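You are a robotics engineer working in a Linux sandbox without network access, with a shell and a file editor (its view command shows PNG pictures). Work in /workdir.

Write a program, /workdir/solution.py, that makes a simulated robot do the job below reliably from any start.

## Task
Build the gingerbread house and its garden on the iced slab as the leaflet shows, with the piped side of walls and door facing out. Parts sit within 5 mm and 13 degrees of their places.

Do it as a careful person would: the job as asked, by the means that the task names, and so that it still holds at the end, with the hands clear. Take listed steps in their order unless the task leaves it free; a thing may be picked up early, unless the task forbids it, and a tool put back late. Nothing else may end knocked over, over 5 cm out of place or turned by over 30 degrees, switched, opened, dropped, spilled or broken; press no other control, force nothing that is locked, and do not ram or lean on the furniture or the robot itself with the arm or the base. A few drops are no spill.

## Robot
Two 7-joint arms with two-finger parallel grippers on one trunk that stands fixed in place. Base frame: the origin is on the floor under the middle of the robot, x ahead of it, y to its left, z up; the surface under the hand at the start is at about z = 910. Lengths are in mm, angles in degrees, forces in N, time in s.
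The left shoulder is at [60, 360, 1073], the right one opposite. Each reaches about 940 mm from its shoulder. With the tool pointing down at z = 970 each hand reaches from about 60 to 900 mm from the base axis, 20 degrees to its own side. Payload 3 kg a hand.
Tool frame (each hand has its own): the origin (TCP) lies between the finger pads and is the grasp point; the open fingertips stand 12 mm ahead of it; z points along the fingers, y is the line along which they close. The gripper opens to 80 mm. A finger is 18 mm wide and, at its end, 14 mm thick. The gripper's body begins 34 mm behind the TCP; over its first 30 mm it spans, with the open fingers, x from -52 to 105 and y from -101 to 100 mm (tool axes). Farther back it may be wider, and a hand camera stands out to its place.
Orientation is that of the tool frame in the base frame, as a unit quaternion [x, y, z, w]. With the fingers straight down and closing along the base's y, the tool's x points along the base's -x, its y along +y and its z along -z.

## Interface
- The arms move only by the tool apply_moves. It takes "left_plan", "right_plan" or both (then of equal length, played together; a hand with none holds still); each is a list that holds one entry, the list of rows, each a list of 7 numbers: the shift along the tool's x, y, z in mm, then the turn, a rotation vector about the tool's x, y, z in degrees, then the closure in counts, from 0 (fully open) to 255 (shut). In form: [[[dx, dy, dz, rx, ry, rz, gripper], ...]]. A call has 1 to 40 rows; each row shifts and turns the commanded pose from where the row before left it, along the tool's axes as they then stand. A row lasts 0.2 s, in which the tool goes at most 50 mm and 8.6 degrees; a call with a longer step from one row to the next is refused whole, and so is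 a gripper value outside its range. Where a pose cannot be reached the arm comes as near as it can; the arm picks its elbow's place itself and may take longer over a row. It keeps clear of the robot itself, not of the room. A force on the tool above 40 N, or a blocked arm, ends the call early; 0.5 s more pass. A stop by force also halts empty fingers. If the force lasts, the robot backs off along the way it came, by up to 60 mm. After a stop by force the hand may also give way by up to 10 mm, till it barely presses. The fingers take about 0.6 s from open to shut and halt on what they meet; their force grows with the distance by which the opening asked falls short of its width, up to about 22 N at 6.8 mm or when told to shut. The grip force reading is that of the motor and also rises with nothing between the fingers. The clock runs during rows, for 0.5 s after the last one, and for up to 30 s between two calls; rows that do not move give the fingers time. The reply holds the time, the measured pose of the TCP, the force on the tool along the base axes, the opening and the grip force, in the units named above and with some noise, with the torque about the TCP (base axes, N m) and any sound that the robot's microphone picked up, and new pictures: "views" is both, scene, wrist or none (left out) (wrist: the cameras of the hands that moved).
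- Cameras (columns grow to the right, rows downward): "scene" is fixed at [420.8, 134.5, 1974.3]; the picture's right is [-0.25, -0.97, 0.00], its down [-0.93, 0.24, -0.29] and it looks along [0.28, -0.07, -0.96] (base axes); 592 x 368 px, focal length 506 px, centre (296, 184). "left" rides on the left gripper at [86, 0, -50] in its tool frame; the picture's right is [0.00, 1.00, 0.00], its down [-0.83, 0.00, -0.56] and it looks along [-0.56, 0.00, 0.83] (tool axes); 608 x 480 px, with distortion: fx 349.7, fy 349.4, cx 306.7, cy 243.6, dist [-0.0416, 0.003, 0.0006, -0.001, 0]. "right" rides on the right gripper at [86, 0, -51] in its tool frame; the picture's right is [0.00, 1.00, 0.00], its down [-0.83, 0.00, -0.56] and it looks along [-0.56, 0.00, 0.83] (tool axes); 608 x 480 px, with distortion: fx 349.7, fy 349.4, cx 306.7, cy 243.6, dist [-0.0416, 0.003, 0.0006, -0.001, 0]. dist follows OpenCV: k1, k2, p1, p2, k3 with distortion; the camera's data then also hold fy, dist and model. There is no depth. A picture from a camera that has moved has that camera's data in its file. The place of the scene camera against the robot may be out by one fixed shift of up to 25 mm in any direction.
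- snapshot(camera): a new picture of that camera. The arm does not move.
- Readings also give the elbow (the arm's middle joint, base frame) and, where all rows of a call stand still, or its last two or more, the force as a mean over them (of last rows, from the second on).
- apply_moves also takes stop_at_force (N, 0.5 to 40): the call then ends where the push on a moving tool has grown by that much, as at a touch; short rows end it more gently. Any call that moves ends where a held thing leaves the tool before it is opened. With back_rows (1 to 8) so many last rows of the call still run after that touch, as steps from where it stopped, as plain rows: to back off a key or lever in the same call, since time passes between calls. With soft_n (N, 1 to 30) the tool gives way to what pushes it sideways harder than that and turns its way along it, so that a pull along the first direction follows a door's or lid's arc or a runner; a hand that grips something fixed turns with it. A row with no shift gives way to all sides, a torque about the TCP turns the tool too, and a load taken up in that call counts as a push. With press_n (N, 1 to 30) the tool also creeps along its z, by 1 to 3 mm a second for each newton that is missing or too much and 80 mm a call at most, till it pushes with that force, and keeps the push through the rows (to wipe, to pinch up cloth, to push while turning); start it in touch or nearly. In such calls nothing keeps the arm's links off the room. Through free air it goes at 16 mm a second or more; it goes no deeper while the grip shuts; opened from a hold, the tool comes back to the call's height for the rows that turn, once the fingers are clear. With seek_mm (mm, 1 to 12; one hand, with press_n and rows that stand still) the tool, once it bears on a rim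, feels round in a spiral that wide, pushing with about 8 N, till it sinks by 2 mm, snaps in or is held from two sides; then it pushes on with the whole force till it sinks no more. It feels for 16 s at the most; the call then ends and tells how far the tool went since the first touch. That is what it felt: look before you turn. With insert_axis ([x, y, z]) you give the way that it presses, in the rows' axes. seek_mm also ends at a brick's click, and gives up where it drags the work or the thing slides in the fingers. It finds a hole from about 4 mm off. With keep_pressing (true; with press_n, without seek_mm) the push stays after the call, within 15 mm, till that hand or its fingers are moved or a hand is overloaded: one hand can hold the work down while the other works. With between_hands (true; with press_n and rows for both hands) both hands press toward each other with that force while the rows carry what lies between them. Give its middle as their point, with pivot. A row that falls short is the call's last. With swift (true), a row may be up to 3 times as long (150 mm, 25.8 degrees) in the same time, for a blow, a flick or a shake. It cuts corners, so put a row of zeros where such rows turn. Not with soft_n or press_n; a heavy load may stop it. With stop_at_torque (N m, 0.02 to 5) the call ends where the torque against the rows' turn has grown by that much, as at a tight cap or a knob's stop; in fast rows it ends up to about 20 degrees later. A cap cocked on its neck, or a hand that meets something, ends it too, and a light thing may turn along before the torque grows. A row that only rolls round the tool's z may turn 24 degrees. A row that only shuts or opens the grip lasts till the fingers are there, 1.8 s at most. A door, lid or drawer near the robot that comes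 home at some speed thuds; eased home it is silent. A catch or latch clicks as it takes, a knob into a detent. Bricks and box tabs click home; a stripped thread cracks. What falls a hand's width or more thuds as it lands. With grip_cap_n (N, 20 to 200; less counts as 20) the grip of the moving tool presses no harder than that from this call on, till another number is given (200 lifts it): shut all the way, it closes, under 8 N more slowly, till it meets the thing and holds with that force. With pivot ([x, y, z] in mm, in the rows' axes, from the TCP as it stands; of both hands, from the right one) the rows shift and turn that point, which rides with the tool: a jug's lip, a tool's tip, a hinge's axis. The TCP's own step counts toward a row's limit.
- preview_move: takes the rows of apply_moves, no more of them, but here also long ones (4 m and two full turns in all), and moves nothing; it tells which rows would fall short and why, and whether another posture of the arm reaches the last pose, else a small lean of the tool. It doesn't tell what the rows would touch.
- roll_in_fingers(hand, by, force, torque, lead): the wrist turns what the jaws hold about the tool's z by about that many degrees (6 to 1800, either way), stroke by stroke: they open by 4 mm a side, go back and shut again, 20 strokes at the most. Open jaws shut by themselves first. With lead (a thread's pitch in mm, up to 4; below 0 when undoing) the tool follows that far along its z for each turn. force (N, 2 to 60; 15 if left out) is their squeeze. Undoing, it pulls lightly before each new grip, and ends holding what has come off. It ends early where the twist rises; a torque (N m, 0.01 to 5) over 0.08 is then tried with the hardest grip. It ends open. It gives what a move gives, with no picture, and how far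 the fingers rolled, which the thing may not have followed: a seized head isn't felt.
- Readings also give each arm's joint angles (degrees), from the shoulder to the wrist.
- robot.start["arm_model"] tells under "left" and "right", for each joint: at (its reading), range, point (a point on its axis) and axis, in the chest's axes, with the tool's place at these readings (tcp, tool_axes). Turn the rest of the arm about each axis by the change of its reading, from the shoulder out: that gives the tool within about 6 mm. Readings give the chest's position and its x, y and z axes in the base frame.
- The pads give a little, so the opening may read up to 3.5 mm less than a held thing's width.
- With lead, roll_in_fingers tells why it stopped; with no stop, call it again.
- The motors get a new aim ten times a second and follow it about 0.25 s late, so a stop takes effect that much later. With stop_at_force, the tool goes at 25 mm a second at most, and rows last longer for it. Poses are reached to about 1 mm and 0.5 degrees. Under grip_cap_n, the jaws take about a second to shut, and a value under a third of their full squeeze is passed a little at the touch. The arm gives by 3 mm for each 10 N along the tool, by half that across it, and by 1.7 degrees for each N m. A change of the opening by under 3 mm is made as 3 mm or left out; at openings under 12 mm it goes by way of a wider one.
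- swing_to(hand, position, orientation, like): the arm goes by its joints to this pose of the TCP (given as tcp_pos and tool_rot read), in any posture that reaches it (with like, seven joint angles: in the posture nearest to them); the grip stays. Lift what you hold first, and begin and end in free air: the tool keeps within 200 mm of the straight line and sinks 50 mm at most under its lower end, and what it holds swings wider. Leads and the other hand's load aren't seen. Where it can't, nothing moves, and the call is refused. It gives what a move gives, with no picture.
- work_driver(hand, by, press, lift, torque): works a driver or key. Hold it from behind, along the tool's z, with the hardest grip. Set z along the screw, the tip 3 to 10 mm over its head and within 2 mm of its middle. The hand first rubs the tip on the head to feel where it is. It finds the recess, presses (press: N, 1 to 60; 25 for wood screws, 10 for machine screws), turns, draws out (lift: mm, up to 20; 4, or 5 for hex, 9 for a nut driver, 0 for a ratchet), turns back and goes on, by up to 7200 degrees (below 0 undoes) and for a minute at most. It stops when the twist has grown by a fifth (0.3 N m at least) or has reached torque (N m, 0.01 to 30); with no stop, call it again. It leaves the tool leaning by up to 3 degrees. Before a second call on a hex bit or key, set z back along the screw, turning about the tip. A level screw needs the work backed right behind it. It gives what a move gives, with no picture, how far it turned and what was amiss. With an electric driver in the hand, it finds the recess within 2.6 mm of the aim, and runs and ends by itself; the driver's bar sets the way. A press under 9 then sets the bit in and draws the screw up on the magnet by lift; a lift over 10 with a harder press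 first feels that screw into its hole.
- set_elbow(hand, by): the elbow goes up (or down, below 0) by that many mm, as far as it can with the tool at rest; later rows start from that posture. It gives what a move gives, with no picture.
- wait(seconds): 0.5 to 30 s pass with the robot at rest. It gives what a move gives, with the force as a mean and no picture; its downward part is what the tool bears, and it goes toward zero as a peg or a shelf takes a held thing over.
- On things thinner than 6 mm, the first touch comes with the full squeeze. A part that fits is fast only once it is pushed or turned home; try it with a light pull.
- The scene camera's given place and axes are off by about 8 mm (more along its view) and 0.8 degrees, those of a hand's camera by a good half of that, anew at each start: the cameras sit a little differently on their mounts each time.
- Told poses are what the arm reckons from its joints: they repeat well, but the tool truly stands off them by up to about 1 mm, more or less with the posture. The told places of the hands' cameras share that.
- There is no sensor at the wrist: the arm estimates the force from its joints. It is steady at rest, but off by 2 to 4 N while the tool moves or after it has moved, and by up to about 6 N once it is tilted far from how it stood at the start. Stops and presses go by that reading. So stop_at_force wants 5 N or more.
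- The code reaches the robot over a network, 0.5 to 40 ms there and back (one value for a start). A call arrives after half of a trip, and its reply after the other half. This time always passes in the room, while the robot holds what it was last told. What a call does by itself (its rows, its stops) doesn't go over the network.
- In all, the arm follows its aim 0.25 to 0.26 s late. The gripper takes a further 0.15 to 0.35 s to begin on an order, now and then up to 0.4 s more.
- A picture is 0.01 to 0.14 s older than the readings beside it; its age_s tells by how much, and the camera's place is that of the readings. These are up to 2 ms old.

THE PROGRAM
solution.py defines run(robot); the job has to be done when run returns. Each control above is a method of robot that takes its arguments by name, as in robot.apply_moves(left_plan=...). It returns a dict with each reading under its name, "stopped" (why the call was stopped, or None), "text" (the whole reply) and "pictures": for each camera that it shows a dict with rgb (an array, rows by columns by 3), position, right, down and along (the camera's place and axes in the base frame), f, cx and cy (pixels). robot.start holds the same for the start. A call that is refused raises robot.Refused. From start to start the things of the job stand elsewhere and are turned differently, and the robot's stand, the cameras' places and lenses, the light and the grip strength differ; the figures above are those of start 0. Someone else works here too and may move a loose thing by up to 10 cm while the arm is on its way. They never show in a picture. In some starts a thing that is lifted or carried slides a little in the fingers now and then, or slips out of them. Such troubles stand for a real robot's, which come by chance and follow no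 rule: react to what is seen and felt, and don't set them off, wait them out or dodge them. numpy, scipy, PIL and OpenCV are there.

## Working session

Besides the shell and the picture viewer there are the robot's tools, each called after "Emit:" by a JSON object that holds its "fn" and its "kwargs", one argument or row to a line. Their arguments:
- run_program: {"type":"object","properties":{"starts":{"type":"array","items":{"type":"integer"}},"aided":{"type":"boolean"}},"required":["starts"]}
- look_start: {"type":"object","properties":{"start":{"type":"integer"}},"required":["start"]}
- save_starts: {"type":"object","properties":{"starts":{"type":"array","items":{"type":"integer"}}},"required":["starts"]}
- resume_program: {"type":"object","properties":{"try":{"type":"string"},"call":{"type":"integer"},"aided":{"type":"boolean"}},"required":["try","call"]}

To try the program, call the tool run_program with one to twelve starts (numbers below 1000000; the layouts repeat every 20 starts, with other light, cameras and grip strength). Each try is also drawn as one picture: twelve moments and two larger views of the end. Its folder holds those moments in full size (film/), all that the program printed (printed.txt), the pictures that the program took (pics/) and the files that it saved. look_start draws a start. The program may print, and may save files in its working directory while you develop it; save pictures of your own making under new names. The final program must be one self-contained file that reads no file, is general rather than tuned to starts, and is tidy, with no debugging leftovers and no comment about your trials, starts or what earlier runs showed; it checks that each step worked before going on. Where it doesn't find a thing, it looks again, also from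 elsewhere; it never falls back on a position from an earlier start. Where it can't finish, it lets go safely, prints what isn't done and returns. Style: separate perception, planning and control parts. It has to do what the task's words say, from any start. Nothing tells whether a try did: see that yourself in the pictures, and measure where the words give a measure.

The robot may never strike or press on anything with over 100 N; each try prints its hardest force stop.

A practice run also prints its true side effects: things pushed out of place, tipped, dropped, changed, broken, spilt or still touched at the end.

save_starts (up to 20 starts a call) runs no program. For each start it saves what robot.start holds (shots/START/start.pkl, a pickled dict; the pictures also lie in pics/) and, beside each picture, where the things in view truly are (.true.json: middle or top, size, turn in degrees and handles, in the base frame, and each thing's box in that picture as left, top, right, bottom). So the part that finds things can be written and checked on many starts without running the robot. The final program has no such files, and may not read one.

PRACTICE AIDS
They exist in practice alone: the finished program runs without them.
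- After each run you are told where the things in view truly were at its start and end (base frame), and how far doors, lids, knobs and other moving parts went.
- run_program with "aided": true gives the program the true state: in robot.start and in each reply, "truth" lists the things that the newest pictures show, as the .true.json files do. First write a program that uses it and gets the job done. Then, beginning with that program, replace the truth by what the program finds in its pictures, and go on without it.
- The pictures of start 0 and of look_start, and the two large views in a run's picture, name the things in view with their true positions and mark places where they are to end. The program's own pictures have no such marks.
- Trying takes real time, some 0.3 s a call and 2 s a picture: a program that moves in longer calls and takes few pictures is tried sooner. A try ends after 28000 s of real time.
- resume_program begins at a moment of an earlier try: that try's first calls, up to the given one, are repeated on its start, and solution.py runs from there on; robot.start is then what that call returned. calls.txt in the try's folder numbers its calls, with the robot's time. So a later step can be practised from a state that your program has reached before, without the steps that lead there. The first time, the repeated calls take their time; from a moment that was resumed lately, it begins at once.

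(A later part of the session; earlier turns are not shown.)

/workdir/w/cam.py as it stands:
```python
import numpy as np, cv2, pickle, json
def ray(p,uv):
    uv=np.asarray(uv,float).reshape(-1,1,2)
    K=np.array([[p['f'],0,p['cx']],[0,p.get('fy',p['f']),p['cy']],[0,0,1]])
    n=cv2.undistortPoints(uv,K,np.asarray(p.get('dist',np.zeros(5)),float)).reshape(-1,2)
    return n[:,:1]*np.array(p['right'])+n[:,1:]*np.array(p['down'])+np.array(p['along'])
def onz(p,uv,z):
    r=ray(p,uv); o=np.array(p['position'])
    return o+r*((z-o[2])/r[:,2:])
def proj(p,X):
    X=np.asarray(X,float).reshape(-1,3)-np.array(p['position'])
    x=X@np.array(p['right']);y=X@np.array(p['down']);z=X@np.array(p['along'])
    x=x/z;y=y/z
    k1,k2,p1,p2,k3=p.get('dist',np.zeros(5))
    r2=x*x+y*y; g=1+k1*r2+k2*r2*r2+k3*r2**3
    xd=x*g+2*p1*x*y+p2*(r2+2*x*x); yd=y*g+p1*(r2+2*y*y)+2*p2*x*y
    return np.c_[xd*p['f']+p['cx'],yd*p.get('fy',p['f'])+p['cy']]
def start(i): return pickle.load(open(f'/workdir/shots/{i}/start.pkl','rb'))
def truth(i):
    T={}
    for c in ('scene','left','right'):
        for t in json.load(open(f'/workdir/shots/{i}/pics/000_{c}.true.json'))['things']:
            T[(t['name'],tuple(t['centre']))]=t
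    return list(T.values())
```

```bash
cd /workdir; cat > w/base.py <<'E'
import numpy as np, cv2, pickle, json
from scipy.spatial.transform import Rotation as Rot
np.set_printoptions(precision=2,suppress=True,linewidth=150)
DOWN=np.array([[-1.,0,0],[0,1,0],[0,0,-1]])
def rz(a): return Rot.from_euler('z',a,degrees=True).as_matrix()
def ry(a): return Rot.from_euler('y',a,degrees=True).as_matrix()
def rx(a): return Rot.from_euler('x',a,degrees=True).as_matrix()
CAM=np.array([86,0,-50.]);AL=np.array([-.56,0,.83])/np.hypot(.56,.83)
def reach(n,p,R):
    S=np.array([60,360 if n=='left' else -360,1073.]);z=R[:,2]
    v=p-207*z-S;al=v@z;u=v-al*z;pe=np.linalg.norm(u);u=R.T@u/pe
    q7=np.degrees(np.arctan2(u[1],-u[0]))*(-1 if n=='left' else 1)
    return np.hypot(pe-88,al),q7
def view(target,dist,yaw,off):
    "camera looks at target from dist, heading yaw, 'off' degrees from straight down"
    R=rz(yaw)@ry(-(off-34))@DOWN
    return np.array(target)-dist*(R@AL)-R@CAM,R
class H:
    def __init__(s,robot,name):
        s.r=robot;s.n=name;s.g=0;s.last=robot.start;s.sync(robot.start);s.verbose=False
    def sync(s,rep):
        s.p=np.array(rep[s.n+'_tcp_pos'],float);s.R=Rot.from_quat(rep[s.n+'_tool_rot']).as_matrix()
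    def rows(s,p,R,step=45,ang=8):
        d=p-s.p;rv=Rot.from_matrix(s.R.T@R).as_rotvec()
        n=max(1,int(np.ceil(max(np.linalg.norm(d)/step,np.degrees(np.linalg.norm(rv))/ang))))
        out=[];Rc=s.R
        for i in range(n):
            out.append([*(Rc.T@d/n),*np.degrees(rv/n),s.g]);Rc=Rc@Rot.from_rotvec(rv/n).as_matrix()
        return [[float(x) for x in r] for r in out]
    def go(s,p,R=None,step=45,hold=0,**kw):
        p=np.array(p,float);R=s.R if R is None else R
        if reach(s.n,p,R)[0]>717: print('too far',s.n,p,reach(s.n,p,R)); return None
        rows=s.rows(p,R,step)+[[0,0,0,0,0,0,s.g]]*hold
        rep=s.r.apply_moves(**{s.n+'_plan':[rows]},**kw)
        s.last=rep
        e=np.array(rep[s.n+'_tcp_pos'])-p
        er=Rot.from_matrix(Rot.from_quat(rep[s.n+'_tool_rot']).as_matrix()@R.T).as_rotvec(degrees=True)
        s.p=p;s.R=R
        if s.verbose: print(s.n,p,'err',e,er,'reach',np.array(reach(s.n,p,R)),'q',rep[s.n+'_joint angles'],'F',rep[s.n+'_wrist_force'],rep[s.n+'_finger_gap'])
        if rep['stopped'] or np.linalg.norm(e)>4:
            print('ERR',s.n,p,e.round(1),rep['stopped'],[l for l in rep['text'].split('\n') if not l.startswith(('left_','right_','chest'))]);s.sync(rep)
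        return rep
    def snap(s,tag='',cam=None):
        c=cam or s.n
        p=dict(s.r.snapshot(camera=c)['pictures'][c])
        p['tcp']=s.last[s.n+'_tcp_pos'];p['quat']=s.last[s.n+'_tool_rot'];p['q']=s.last[s.n+'_joint angles'];p['gap']=s.last[s.n+'_finger_gap']
        N[0]+=1
        pickle.dump(p,open(f'v{N[0]:02d}_{c}_{tag}.pkl','wb'))
N=[0]
E
cat w/base.py > solution.py; cat >> solution.py <<'E'
def run(robot):
    L=H(robot,'left');Rr=H(robot,'right');L.verbose=Rr.verbose=True
    Rr.go([400,-520,1250],DOWN)
    L.go([500,100,1200],DOWN)
    for i in range(3): L.go(L.p)
    for d in ([.5,0,0],[.5,0,0],[0,.5,0],[0,-1,0],[0,0,.5],[0,0,-1],[-1,0,0],[0,0,0]): L.go(L.p+d)
    S=np.array([666,-61,928.])
    def shots(h,lst,tag):
        for t,d,yaw,off in lst:
            p,R=view(t,d,yaw,off)
            if h.go(p,R,hold=2): h.snap(tag)
    shots(L,[(S,300,0,34),(S,280,0,15),(S,260,-45,25),(S,260,-90,34),(S,240,-90,55),(S,270,-135,34),(S,270,-180,34),(S,270,-90,20),(S,280,-20,50),(S,270,45,34),(S,260,80,30)],'slab')
    for t in ([45,0,0],[45,-70,0],[-45,-70,0],[-45,80,0],[-100,60,0],[-100,-50,0]):
        shots(L,[(S+t,160,-20,34)],'slabnear')
    L.go([520,200,1200],DOWN)
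    c=np.array([782,317,968.]);f=rz(7)@np.array([1,0,0.]);l=rz(7)@np.array([0,1,0.])
    shots(L,[(c-f*225-[0,0,25],170,7,60),(c-f*135-[0,0,10],180,7,55),(c-f*45,180,7,55),(c,180,7,45),
      (c-l*134,170,7,55),(c-l*134-f*75,170,7,60),(c-l*134-f*150-[0,0,20],160,7,60),(c-l*134-f*40,190,-45,50),
      (c-f*20,200,-83,40),(c-f*110,200,-83,40),(c-f*200-[0,0,25],190,-83,40),(c-f*110,260,-130,45),(c-f*200,220,-173,45),(c-l*134-f*120,220,-173,40),(c-f*100,240,-173,30)],'lb')
    L.go([520,300,1200],rz(-90)@DOWN);L.go([450,400,1200],DOWN)
    Rr.go([500,-300,1200],DOWN)
    shots(Rr,[(S,300,0,34),(S,260,45,25),(S,260,90,34),(S,240,90,55),(S,270,135,34),(S,270,180,34),(S,270,90,20),(S,280,20,50),(S,270,-45,34)],'slab')
    Rr.go([520,-300,1200],DOWN)
    c=np.array([658,-450,960.])
    shots(Rr,[(c+[110,110,-20],170,0,50),(c+[110,110,-20],170,70,60),(c+[0,130,-10],170,0,55),(c,220,0,50),(c+[0,-60,-30],220,-40,40),(c+[50,50,-30],280,0,34)],'rb')
    Rr.go([520,-300,1200],DOWN)
E
```

```text
(no output)
```

Emit:
{"fn": "run_program", "kwargs": {
  "starts": [19]
}}

```text
start 19: the program ran to its end; ended at 115 s after 107 calls; force stops 0; side effects: none; picture: runs/005_start19/film.png
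truly, at the start (base frame, mm): iced cake slab middle [666.0, -61.0, 919.0], turned -90.0 degrees; plain gable wall middle [782.0, 317.0, 968.0], turned -83.0 degrees; star gable wall middle [737.0, 312.0, 968.0], turned -83.0 degrees; gingerbread side wall middle [693.0, 306.0, 950.0], turned -83.0 degrees; gingerbread roof panel middle [780.0, -284.0, 944.0], turned -95.0 degrees; gingerbread fence middle [603.0, 295.0, 941.0], turned -83.0 degrees; peppermint stick middle [673.0, -270.0, 953.0], turned -95.0 degrees; gingerbread side wall middle [648.0, 301.0, 950.0], turned -83.0 degrees; gingerbread roof panel middle [773.0, -369.0, 944.0], turned -95.0 degrees; gingerbread fence middle [559.0, 290.0, 941.0], turned -83.0 degrees; peppermint stick middle [669.0, -320.0, 953.0], turned -95.0 degrees; wafer roll middle [658.0, -562.0, 916.0], turned -108.0 degrees; chocolate door middle [650.0, 165.0, 947.0], turned -83.0 degrees; gingerbread chimney middle [658.0, -450.0, 977.0], turned -95.0 degrees; green tree biscuit middle [799.0, 183.0, 956.0], turned -83.0 degrees; white tree biscuit middle [724.0, 174.0, 961.0], turned -83.0 degrees
truly, at the end (base frame, mm): iced cake slab middle [666.0, -61.0, 919.0], turned -90.0 degrees; plain gable wall middle [782.0, 317.0, 968.0], turned -83.0 degrees; star gable wall middle [737.0, 312.0, 968.0], turned -83.0 degrees; gingerbread side wall middle [693.0, 306.0, 950.0], turned -83.0 degrees; gingerbread roof panel middle [780.0, -284.0, 944.0], turned -95.0 degrees; gingerbread fence middle [603.0, 295.0, 941.0], turned -83.0 degrees; peppermint stick middle [673.0, -270.0, 953.0], turned -95.0 degrees; gingerbread side wall middle [648.0, 301.0, 950.0], turned -83.0 degrees; gingerbread roof panel middle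 [773.0, -369.0, 944.0], turned -95.0 degrees; gingerbread fence middle [559.0, 290.0, 941.0], turned -83.0 degrees; peppermint stick middle [669.0, -320.0, 953.0], turned -95.0 degrees; wafer roll middle [658.0, -562.0, 916.0], turned -108.0 degrees; chocolate door middle [650.0, 165.0, 947.0], turned -83.0 degrees; gingerbread chimney middle [705.0, -518.0, 930.0], turned 85.0 degrees; green tree biscuit middle [799.0, 183.0, 956.0], turned -83.0 degrees; white tree biscuit middle [724.0, 174.0, 961.0], turned -83.0 degrees
-120.42 1093.53] err [ 0.1  -0.18  0.17] [0.   0.16 0.16] reach [607.83 -68.43] q [0.0, 19.2, 25.2, 91.4, -8.4, 71.4, -63.3] F [1.3, -0.8, -0.6] 79.9
right [ 666.   -159.41 1049.77] err [-0.5  -0.29  0.23] [-0.22 -0.06 -0.09] reach [555.57 -73.55] q [-12.1, 15.7, 28.1, 105.8, 15.5, 55.7, -83.5] F [-0.1, -1.2, -1.2] 79.9
right [ 711.97 -106.97 1101.82] err [-0.17  0.07  0.58] [-0.04 -0.11 -0.18] reach [ 655.25 -113.79] q [0.4, 29.9, 28.5, 75.5, -14.2, 77.9, -106.2] F [1.2, -1.0, -1.3] 79.9
right [ 731.01  -61.   1101.82] err [-0.31 -0.2   0.48] [ 0.11 -0.11 -0.23] reach [ 688.27 -155.98] q [4.0, 40.5, 33.7, 60.4, -21.2, 84.5, -146.8] F [0.4, -1.5, -1.0] 79.9
right [ 666.    -82.03 1112.38] err [-0.2  -0.07  0.52] [-0.06  0.09  0.07] reach [651.34 -66.76] q [13.7, 26.4, 19.6, 76.4, -20.5, 86.6, -55.5] F [0.7, -0.3, -1.0] 79.9
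right [ 555.05 -101.38 1083.59] err [-0.85  0.18  0.31] [-0.    0.   -0.11] reach [456.76   7.84] q [9.8, -6.4, 17.9, 128.6, -0.4, 41.6, 8.3] F [0.6, -0.7, -1.9] 79.9
right [ 620.03  -15.03 1101.82] err [-0.43  0.43 -0.32] [-0.11  0.04 -0.28] reach [616.63  76.63] q [16.2, 19.4, 18.4, 89.0, -6.4, 72.7, 80.8] F [0.2, -1.1, -1.0] 79.9
right [ 520. -300. 1200.] err [-1.   0.4  1.1] [ 0.23 -0.11  0.11] reach [502.85   7.43] q [2.0, -17.9, 4.6, 118.7, 1.6, 79.0, 6.0] F [1.7, -0.7, -0.2] 79.9
right [ 734.21 -340.   1024.9 ] err [-0.61 -0.3   0.4 ] [-0.03  0.13  0.23] reach [547.72   1.8 ] q [-0.6, 16.8, 2.5, 108.0, -1.7, 39.3, 2.6] F [0.2, 0.5, -1.3] 79.9
right [ 751.58 -385.12 1017.74] err [-0.68  0.12  0.76] [ 0.25  0.07 -0.04] reach [594.8  -75.76] q [-26.3, 26.6, 22.3, 95.2, 19.2, 55.2, -86.9] F [1.2, -0.9, -2.3] 79.9
right [ 616.94 -320.   1031.63] err [-0.64  0.1   0.77] [-0.02  0.13  0.11] reach [419.86   4.53] q [-14.4, -3.7, 18.7, 136.0, -0.9, 26.6, 5.1] F [-0.1, -2.1, -1.9] 79.9
right [ 585.9  -450.   1077.03] err [-0.4   0.    0.27] [ 0.   -0.21  0.  ] reach [431.64 -10.07] q [-18.7, -10.0, 8.3, 133.8, 6.6, 40.3, -14.8] F [-0.3, 0.5, -0.6] 79.9
right [ 619.18 -477.42 1057.77] err [-0.58  0.32  0.83] [0.07 0.24 0.19] reach [499.33  28.35] q [-21.4, 2.1, 10.4, 119.2, -4.1, 53.7, 31.0] F [-0.1, 0.2, -0.5] 79.9
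right [ 637.4  -400.   1112.11] err [-0.5   0.7   0.49] [-0.23 -0.11  0.11] reach [549.03  -3.96] q [-17.7, 3.7, 14.3, 107.9, -1.2, 68.4, -3.2] F [-0.3, -2.4, -1.9] 79.9
right [ 520. -300. 1200.] err [-0.1 -0.1 -0.5] [-0.23 -0.23  0.  ] reach [502.85   7.43] q [-15.8, -19.1, 19.9, 118.7, 6.3, 79.1, 2.0] F [1.2, -1.3, -1.9] 79.9
```

```bash
cd /workdir; head -52 runs/005_start19/printed.txt | cut -c1-200; cd w; cat > sheet.py <<'E'
import sys,glob,pickle,cv2,numpy as np
def sheet(pat,out,cols=3,scale=1,rot=True):
    fs=sorted(glob.glob(pat)) if isinstance(pat,str) else pat
    ims=[]
    for f in fs:
        im=pickle.load(open(f,'rb'))['rgb'][:,:,::-1] if f.endswith('pkl') else cv2.imread(f)
        im=cv2.rotate(im,cv2.ROTATE_180) if rot and 'scene' not in f else im.copy()
        im=cv2.resize(im,(int(608*scale),int(480*scale)),interpolation=cv2.INTER_AREA if scale<1 else cv2.INTER_CUBIC)
        cv2.putText(im,f.split('/')[-1][:-4],(4,im.shape[0]-6),0,.5,(255,0,255),1)
        ims.append(im)
    while len(ims)%cols: ims.append(np.zeros_like(ims[0]))
    cv2.imwrite(out,np.vstack([np.hstack(ims[i:i+cols]) for i in range(0,len(ims),cols)]))
if __name__=='__main__':
    sheet(sys.argv[1],sys.argv[2],int(sys.argv[3]),float(sys.argv[4]))
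E
python3 sheet.py '../runs/005_start19/v*_lb.pkl' a.png 4 0.8;  python3 sheet.py '../runs/005_start19/v*_left_slab*.pkl' b.png 6 0.5
```

```text
right [ 400. -520. 1250.] err [0.2 1.4 0.4] [-0.11  0.    0.  ] reach [479.86 -25.2 ] q [-6.3, -33.4, -13.3, 123.5, -7.4, 89.1, -17.4] F [0.9, -0.1, -1.2] 79.9
left [ 500.  100. 1200.] err [ 0.1 -0.2  0.4] [-0.11 -0.11  0.  ] reach [539.03  30.58] q [22.7, -9.5, 7.2, 110.2, 1.2, 79.0, 29.7] F [0.9, -0.4, -1.4] 79.9
left [ 500.  100. 1200.] err [ 0.2 -0.3  0.5] [0. 0. 0.] reach [539.03  30.58] q [22.8, -9.3, 7.2, 110.0, 1.2, 79.2, 29.7] F [0.8, -0.6, -0.4] 79.9
left [ 500.  100. 1200.] err [ 0.3 -0.3  0.5] [0. 0. 0.] reach [539.03  30.58] q [22.8, -9.3, 7.2, 110.0, 1.2, 79.2, 29.7] F [0.8, -0.6, -0.4] 79.9
left [ 500.  100. 1200.] err [ 0.3 -0.3  0.5] [0. 0. 0.] reach [539.03  30.58] q [22.8, -9.3, 7.2, 110.0, 1.2, 79.2, 29.7] F [0.8, -0.6, -0.3] 79.9
left [ 500.5  100.  1200. ] err [-0.2 -0.3  0.5] [0. 0. 0.] reach [539.37  30.55] q [22.8, -9.3, 7.2, 110.0, 1.2, 79.2, 29.7] F [0.8, -0.6, -0.4] 79.9
left [ 501.  100. 1200.] err [0.5 0.2 0.2] [0. 0. 0.] reach [539.7   30.52] q [22.7, -9.1, 7.2, 109.8, 1.1, 79.2, 29.6] F [0.3, -1.4, 0.0] 79.9
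left [ 501.   100.5 1200. ] err [ 0.4 -0.3  0.3] [0. 0. 0.] reach [539.5   30.47] q [22.7, -9.2, 7.2, 109.9, 1.1, 79.2, 29.6] F [0.3, -1.4, 0.1] 79.9
left [ 501.    99.5 1200. ] err [ 0.1 -0.2  0.5] [0. 0. 0.] reach [539.9   30.57] q [22.7, -9.1, 7.2, 109.8, 1.1, 79.2, 29.7] F [0.9, -0.8, -0.4] 79.9
left [ 501.    99.5 1200.5] err [ 0.1 -0.2 -0.1] [0. 0. 0.] reach [540.21  30.57] q [22.7, -9.1, 7.2, 109.8, 1.2, 79.2, 29.7] F [0.8, -0.9, -0.4] 79.9
left [ 501.    99.5 1199.5] err [ 0.2 -0.4 -0.1] [0. 0. 0.] reach [539.59  30.57] q [22.7, -9.1, 7.2, 110.0, 1.2, 79.1, 29.7] F [0.5, -0.3, -0.3] 79.9
left [ 500.    99.5 1199.5] err [0.3 0.  0. ] [0. 0. 0.] reach [538.92  30.63] q [22.7, -9.3, 7.2, 110.2, 1.2, 79.1, 29.7] F [0.2, -0.4, -0.4] 79.9
left [ 500.    99.5 1199.5] err [ 0.3  0.1 -0.2] [0. 0. 0.] reach [538.92  30.63] q [22.7, -9.3, 7.2, 110.1, 1.2, 79.1, 29.7] F [0.1, -0.3, -0.5] 79.9
left [ 584.21  -61.   1126.69] err [-0.31 -0.5   0.01] [0. 0. 0.] reach [639.85  38.77] q [29.1, 21.7, 12.2, 81.3, -4.6, 77.4, 41.4] F [0.7, -0.3, -1.3] 79.9
too far left [ 658.53  -61.   1123.17] (np.float64(753.0335909796828), np.float64(37.45317582447626))
left [ 642.81  -37.81 1100.79] err [-0.21 -0.09 -0.19] [-0.04  0.2   0.07] reach [695.41 -10.88] q [25.8, 39.3, 15.6, 56.2, -10.6, 94.7, -6.2] F [-0.2, -0.7, -0.6] 79.9
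left [ 666.     -1.58 1093.53] err [ 0.3   0.08 -0.03] [ 0.   -0.16 -0.  ] reach [658.25 -59.18] q [14.5, 30.5, 22.5, 74.5, -11.6, 77.0, -53.2] F [0.8, 0.6, -2.0] 79.9
left [ 666.     37.41 1049.77] err [-0.1   0.09  0.33] [ 0.22 -0.22  0.12] reach [589.19 -64.21] q [-0.8, 23.0, 28.8, 97.2, 9.8, 53.5, -69.9] F [1.5, 0.0, -0.7] 79.9
left [ 711.97  -15.03 1101.82] err [0.03 0.03 0.08] [-0.04  0.11  0.03] reach [ 704.76 -105.09] q [16.8, 45.6, 26.1, 49.2, -18.3, 88.5, -98.7] F [0.1, 0.8, -0.4] 79.9
too far left [ 731.01  -61.   1101.82] (np.float64(742.5864155650086), np.float64(-147.89538183929687))
left [ 666.    -39.97 1112.38] err [-0.1  -0.33 -0.18] [ 0.22 -0.25  0.05] reach [713.78 -58.01] q [30.3, 47.9, 15.6, 40.1, -22.6, 101.9, -51.0] F [1.8, 0.9, -1.1] 79.9
left [ 555.05  -20.62 1083.59] err [-0.25  0.02  0.21] [0.06 0.24 0.01] reach [520.    18.13] q [24.5, 5.6, 14.4, 114.2, -8.9, 45.8, 24.0] F [0.2, -0.3, -0.6] 79.9
left [ 620.03 -106.97 1101.82] err [-0.33 -0.13 -0.22] [0.36 0.03 0.03] reach [683.17  84.82] q [34.3, 35.6, 8.8, 63.0, -5.3, 82.1, 87.2] F [-0.4, -0.7, -0.4] 79.9
left [ 657.71 -108.   1097.27] err [-0.01 -0.2  -0.37] [ 0.09 -0.03  0.1 ] reach [702.5  118.12] q [35.0, 43.0, 4.1, 51.5, 0.6, 83.8, 118.0] F [-0.2, 0.7, -0.4] 79.9
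left [ 707.72  -59.81 1010.63] err [-0.42  0.61 -0.23] [0.06 0.34 0.08] reach [699.    12.95] q [24.9, 49.4, 15.1, 53.7, -11.6, 78.4, 17.3] F [0.6, -0.2, 0.3] 79.9
too far left [ 707.72 -129.81 1010.63] (np.float64(738.372481476646), np.float64(17.09654160878199))
left [ 617.72 -129.81 1010.63] err [0.38 0.31 0.27] [0.15 0.21 0.08] reach [670.07  21.29] q [30.1, 40.7, 16.8, 69.0, -11.4, 72.1, 26.6] F [0.9, 1.3, -0.9] 79.9
left [ 617.72   20.19 1010.63] err [-0.22 -0.19  0.27] [ 0.04  0.23 -0.04] reach [583.3   11.35] q [17.3, 22.1, 16.1, 98.4, -6.8, 60.8, 15.7] F [0.3, -0.2, -1.2] 79.9
left [ 562.72    0.19 1010.63] err [-0.62 -0.39  0.67] [ 0.11 -0.02 -0.04] reach [549.59  15.59] q [19.2, 15.9, 17.8, 107.4, -5.8, 57.6, 19.5] F [-0.4, -1.1, -1.6] 79.9
left [ 562.72 -109.81 1010.63] err [-0.12  0.11 -0.13] [ 0.11 -0.02 -0.04] reach [617.26  23.06] q [26.0, 29.2, 21.1, 88.6, -11.3, 64.4, 29.6] F [1.0, -0.6, -0.5] 79.9
left [ 520.  200. 1200.] err [ 0.3 -0.2  1. ] [ 0.11 -0.23  0.  ] reach [520.37  19.18] q [8.1, -13.9, 9.9, 114.5, 2.2, 79.0, 17.2] F [-0.6, 0.2, -2.1] 79.9
left [ 511.01  283.73 1020.74] err [-0.21 -0.23  0.46] [0.01 0.18 0.06] reach [307.1  19.4] q [-1.4, -20.4, 11.9, 156.9, -11.2, 18.7, 27.5] F [1.0, -1.3, 0.7] 79.9
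left [ 599.12  294.55 1045.37] err [-0.22 -0.65  0.33] [ 0.23 -0.01 -0.07] reach [411.67  15.16] q [-1.6, -7.1, 9.1, 137.5, -8.9, 29.4, 21.5] F [-1.1, -1.3, -1.3] 79.9
left [ 688.45  305.51 1055.37] err [-0.45 -0.31  1.03] [ 0.35 -0.11 -0.05] reach [497.55  12.92] q [-2.5, 6.3, 8.2, 119.6, -10.1, 34.0, 19.8] F [0.2, -0.3, -1.0] 79.9
left [ 748.91  312.94 1062.59] err [-1.11 -0.64  0.41] [ 0.02  0.08 -0.09] reach [592.19  11.14] q [-2.9, 19.7, 8.4, 96.3, -6.2, 53.6, 14.8] F [-0.7, 0.0, -0.5] 79.9
left [ 757.57  178.99 1049.63] err [-0.87 -1.19  0.37] [0.41 0.14 0.19] reach [586.34  23.2 ] q [8.9, 22.3, 8.0, 97.4, -16.8, 42.4, 33.5] F [0.5, 0.6, 0.2] 79.9
left [ 676.23  169.01 1045.74] err [-0.93 -0.31  0.56] [0.12 0.08 0.09] reach [498.43  27.12] q [11.7, 8.9, 6.8, 118.7, -23.7, 31.0, 43.3] F [0.9, -0.5, -0.1] 79.9
left [ 610.38  160.92 1020.74] err [-0.88 -0.62  0.16] [0.12 0.08 0.09] reach [436.32  30.67] q [13.4, 1.9, 7.1, 131.4, -28.2, 26.2, 50.8] F [0.7, -1.3, 0.4] 79.9
left [ 723.9   213.85 1065.75] err [-1.1  -0.85  0.05] [0.14 0.01 0.12] reach [573.1  -33.72] q [0.3, 16.7, 11.7, 101.6, 7.0, 49.0, -37.9] F [0.0, -1.6, -1.0] 79.9
left [ 757.54  352.1  1080.46] err [-0.64 -0.2   0.24] [ 0.16 -0.1   0.15] reach [643.07 -82.33] q [-9.7, 26.9, 11.5, 80.5, 0.6, 72.2, -82.6] F [-0.6, 0.0, -1.2] 79.9
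left [ 668.21  341.13 1080.46] err [-1.11 -0.43  0.34] [ 0.16 -0.1   0.15] reach [559.35 -81.2 ] q [-11.4, 9.6, 12.5, 105.4, 4.1, 64.4, -83.8] F [0.2, -0.1, -0.6] 79.9
left [ 579.66  323.79 1047.8 ] err [-0.96 -0.89  0.6 ] [ 0.16 -0.1   0.15] reach [465.12 -79.36] q [-10.8, -3.9, 13.0, 126.8, 7.9, 56.1, -85.0] F [0.6, -0.4, -1.0] 79.9
left [ 730.61  372.47 1119.15] err [-0.81 -0.67  0.45] [-0.06  0.24 -0.08] reach [ 663.36 -129.96] q [-12.9, 27.7, 13.1, 72.3, 2.3, 88.1, -131.2] F [0.5, 0.2, -0.7] 79.9
left [ 644.65  300.14 1090.87] err [-0.65 -0.74  0.53] [ 0.26 -0.18  0.35] reach [ 589.74 -166.84] q [-12.8, 13.3, 20.1, 97.2, -2.0, 80.8, -165.0] F [1.4, 0.3, -1.6] 79.9
left [ 729.53  175.55 1095.77] err [-0.23 -0.85 -0.27] [0.14 0.21 0.22] reach [ 670.29 -157.41] q [-0.2, 33.0, 22.1, 69.2, -9.3, 85.6, -152.5] F [-1.2, -0.8, 0.1] 79.9
left [ 720.19  309.41 1119.95] err [-0.79 -0.71  0.35] [ 0.21  0.11 -0.11] reach [ 612.39 -168.65] q [-12.4, 17.3, 20.0, 90.3, -7.4, 69.8, -164.3] F [0.7, -0.4, -0.2] 79.9
left [ 520.  300. 1200.] err [-0.1 -2.   1. ] [ 0.   -0.16  0.16] reach [502.85 -82.57] q [-15.5, -19.0, 19.8, 118.4, 6.5, 79.4, -87.7] F [1.1, -1.2, -2.3] 79.9
left [ 450.  400. 1200.] err [ 0.  -1.1  1.3] [-0.23  0.    0.34] reach [451.66  -5.86] q [-33.5, -33.0, 21.3, 129.1, 11.7, 82.4, -16.6] F [0.2, -2.0, -2.7] 79.9
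right [ 500. -300. 1200.] err [-0.2 -0.5  1.1] [-0.11  0.    0.  ] reach [488.2    7.77] q [2.2, -21.3, 4.6, 121.8, 1.6, 79.4, 6.2] F [0.9, -0.2, -0.6] 79.9
right [ 584.21  -61.   1126.69] err [-0.61  0.1  -0.49] [ 0.   -0.11  0.11] reach [577.66  29.7 ] q [12.1, 8.2, 18.9, 100.4, -2.8, 71.8, 31.6] F [1.8, -2.2, -0.9] 79.9
right [ 642.81  -84.19 1100.79] err [0.29 0.39 0.21] [ 0.08  0.1  -0.06] reach [637.39 -20.03] q [10.0, 23.5, 20.5, 81.9, -10.3, 84.8, -13.7] F [0.8, -1.2, 0.0] 79.9
right [ 666.   -120.42 1093.53] err [ 0.1  -0.18  0.17] [0.   0.16 0.16] reach [607.83 -68.43] q [0.0, 19.2, 25.2, 91.4, -8.4, 71.4, -63.3] F [1.3, -0.8, -0.6] 79.9
```

View /workdir/w/a.png

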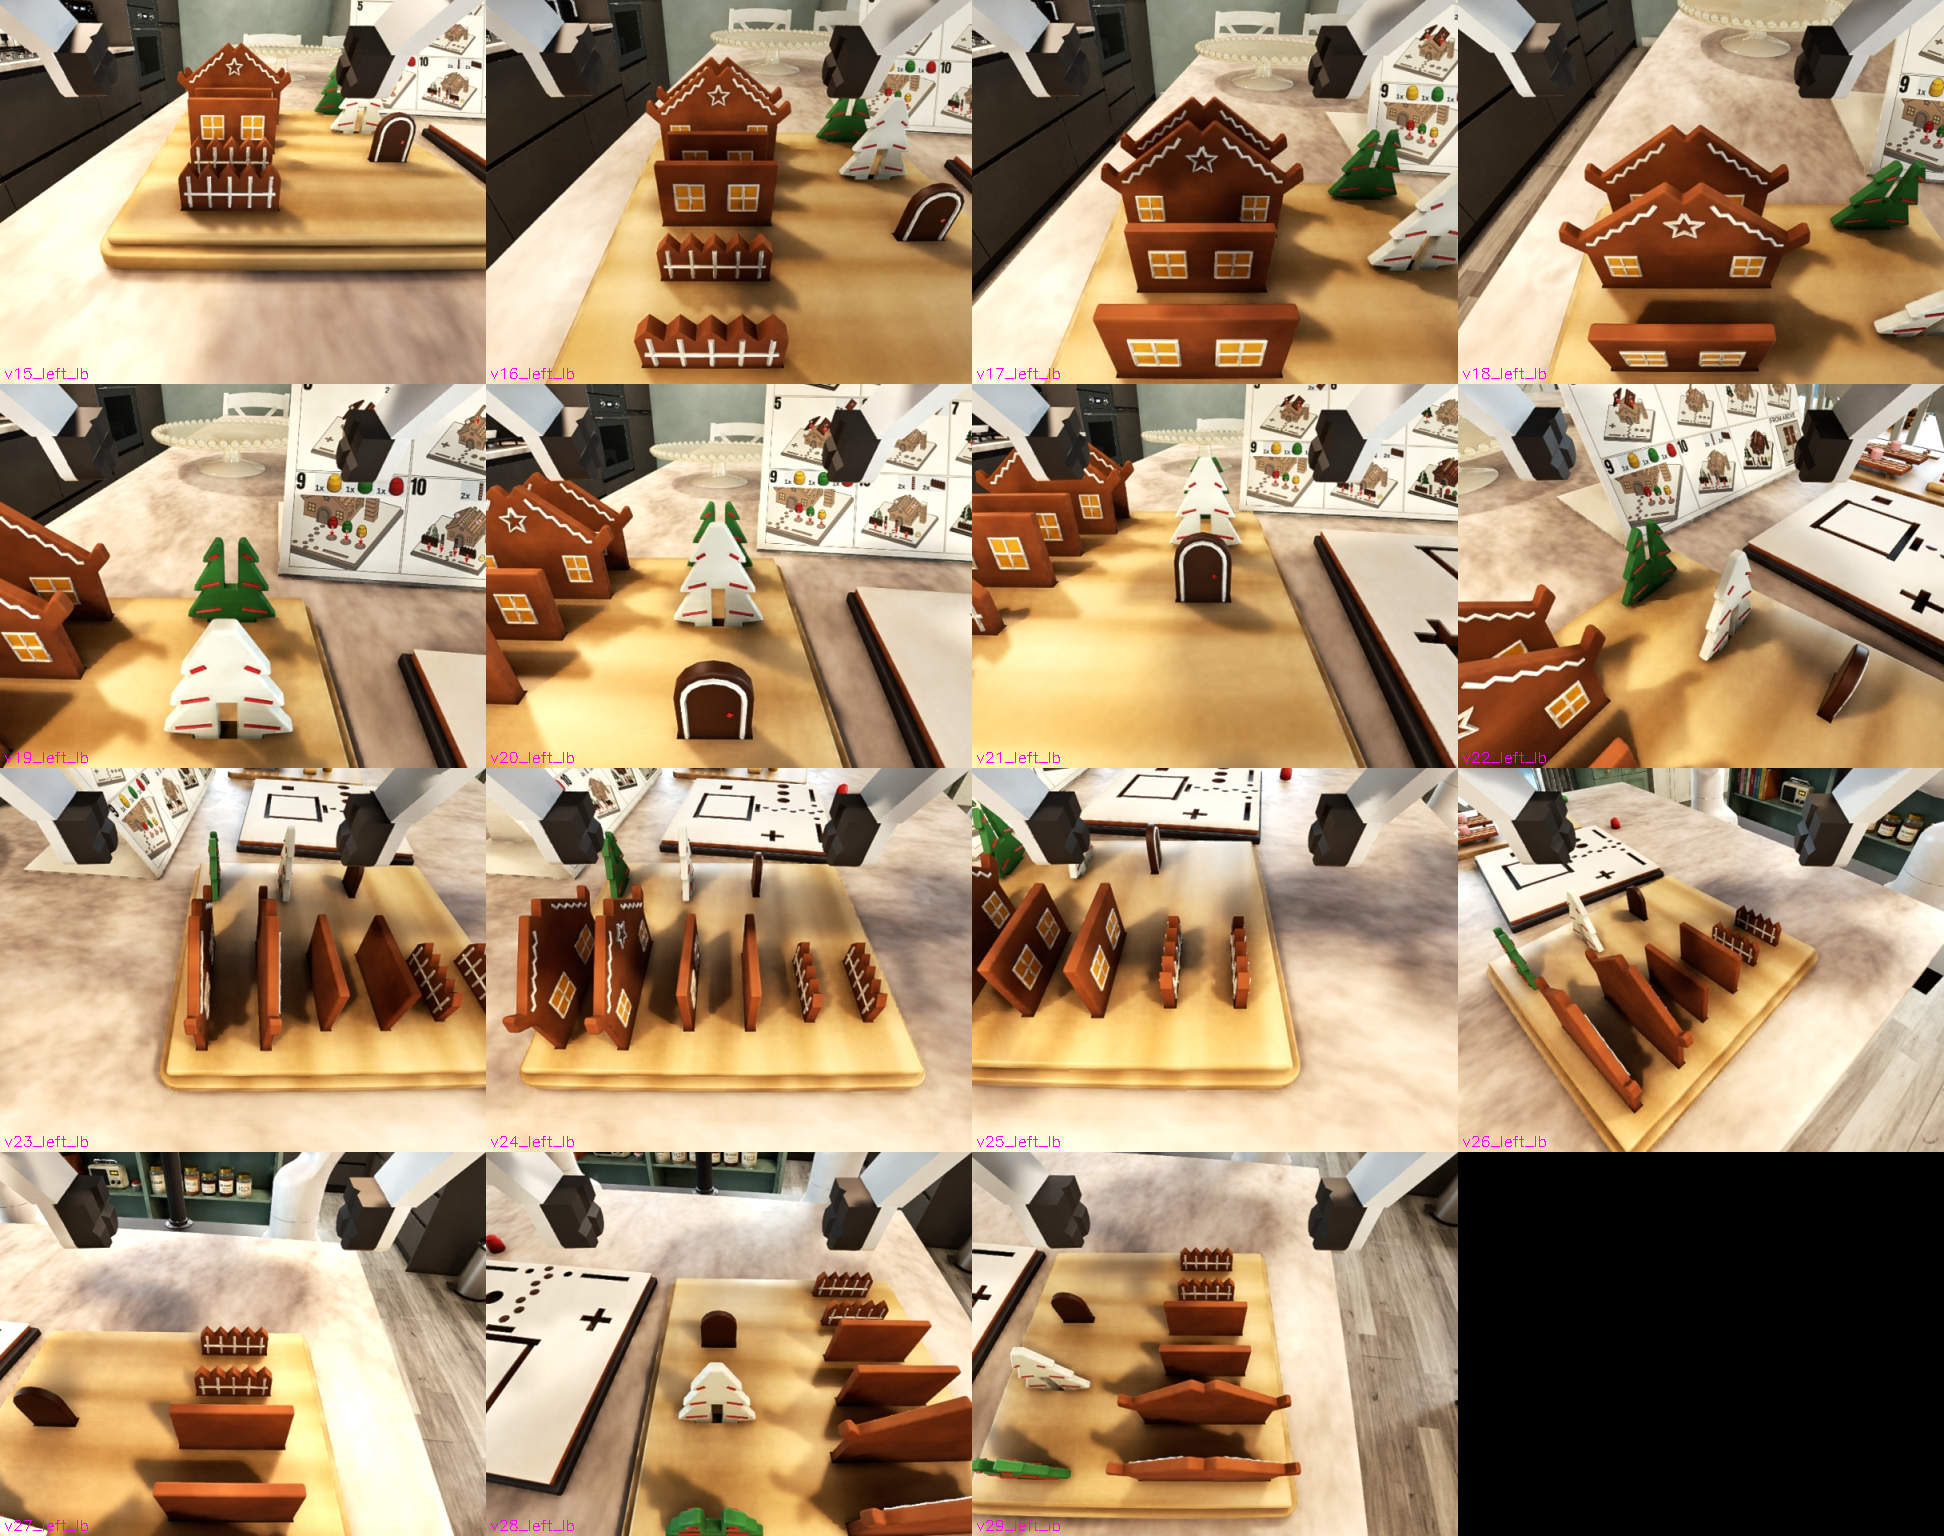

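View /workdir/w/b.png

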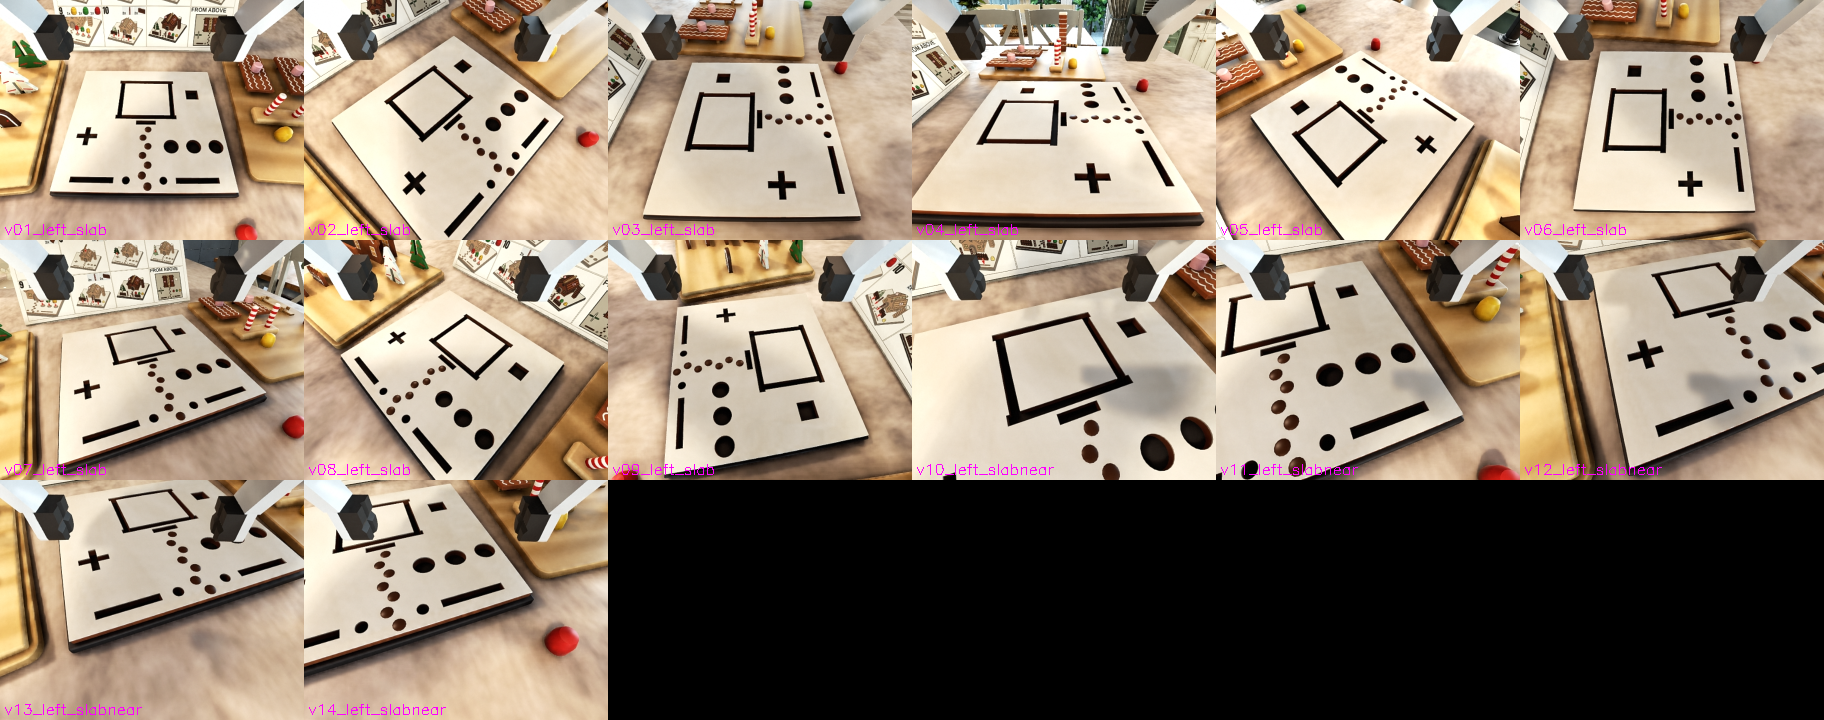

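```bash
cd /workdir/w; cat >> cam.py <<'E'
def rect(p,o,ex,ey,w,h,s):
    "picture of the plane o + a*ex + b*ey; a in w range -> columns, b in h range -> rows (top = max)"
    a=np.arange(w[0],w[1],1/s);b=np.arange(h[1],h[0],-1/s)
    A,B=np.meshgrid(a,b)
    X=np.array(o)+A[...,None]*np.array(ex)+B[...,None]*np.array(ey)
    uv=proj(p,X).reshape(*A.shape,2).astype('f4')
    return cv2.remap(np.ascontiguousarray(p['rgb'][:,:,::-1]),uv[...,0],uv[...,1],cv2.INTER_CUBIC)
def grid(im,w,h,s,step=10,col=(255,255,0)):
    im=im.copy();ov=im.copy()
    for a in range(int(np.ceil(w[0]/step))*step,int(w[1]),step):
        c=int(round((a-w[0])*s));cv2.line(ov,(c,0),(c,im.shape[0]),col,1);cv2.putText(im,str(a),(c-8,10),0,.33,(255,0,255),1);cv2.putText(ov,str(a),(c-8,10),0,.33,(255,0,255),1)
    for b in range(int(np.ceil(h[0]/step))*step,int(h[1]),step):
        r=int(round((h[1]-b)*s));cv2.line(ov,(0,r),(im.shape[1],r),col,1);cv2.putText(im,str(b),(0,r+3),0,.33,(255,0,255),1);cv2.putText(ov,str(b),(0,r+3),0,.33,(255,0,255),1)
    return cv2.addWeighted(im,.65,ov,.35,0)
def load(pat):
    import glob
    return [pickle.load(open(f,'rb')) for f in sorted(glob.glob(pat))]
E
python3 - <<'E'
from cam import *
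P=load('../runs/005_start19/v*_left_slab*.pkl')
w=(-140,140);h=(-130,130)
cv2.imwrite('a.png',grid(rect(P[5],[666,-61,928],[0,-1,0],[1,0,0],w,h,4),w,h,4))
E
```

```text
(no output)
```

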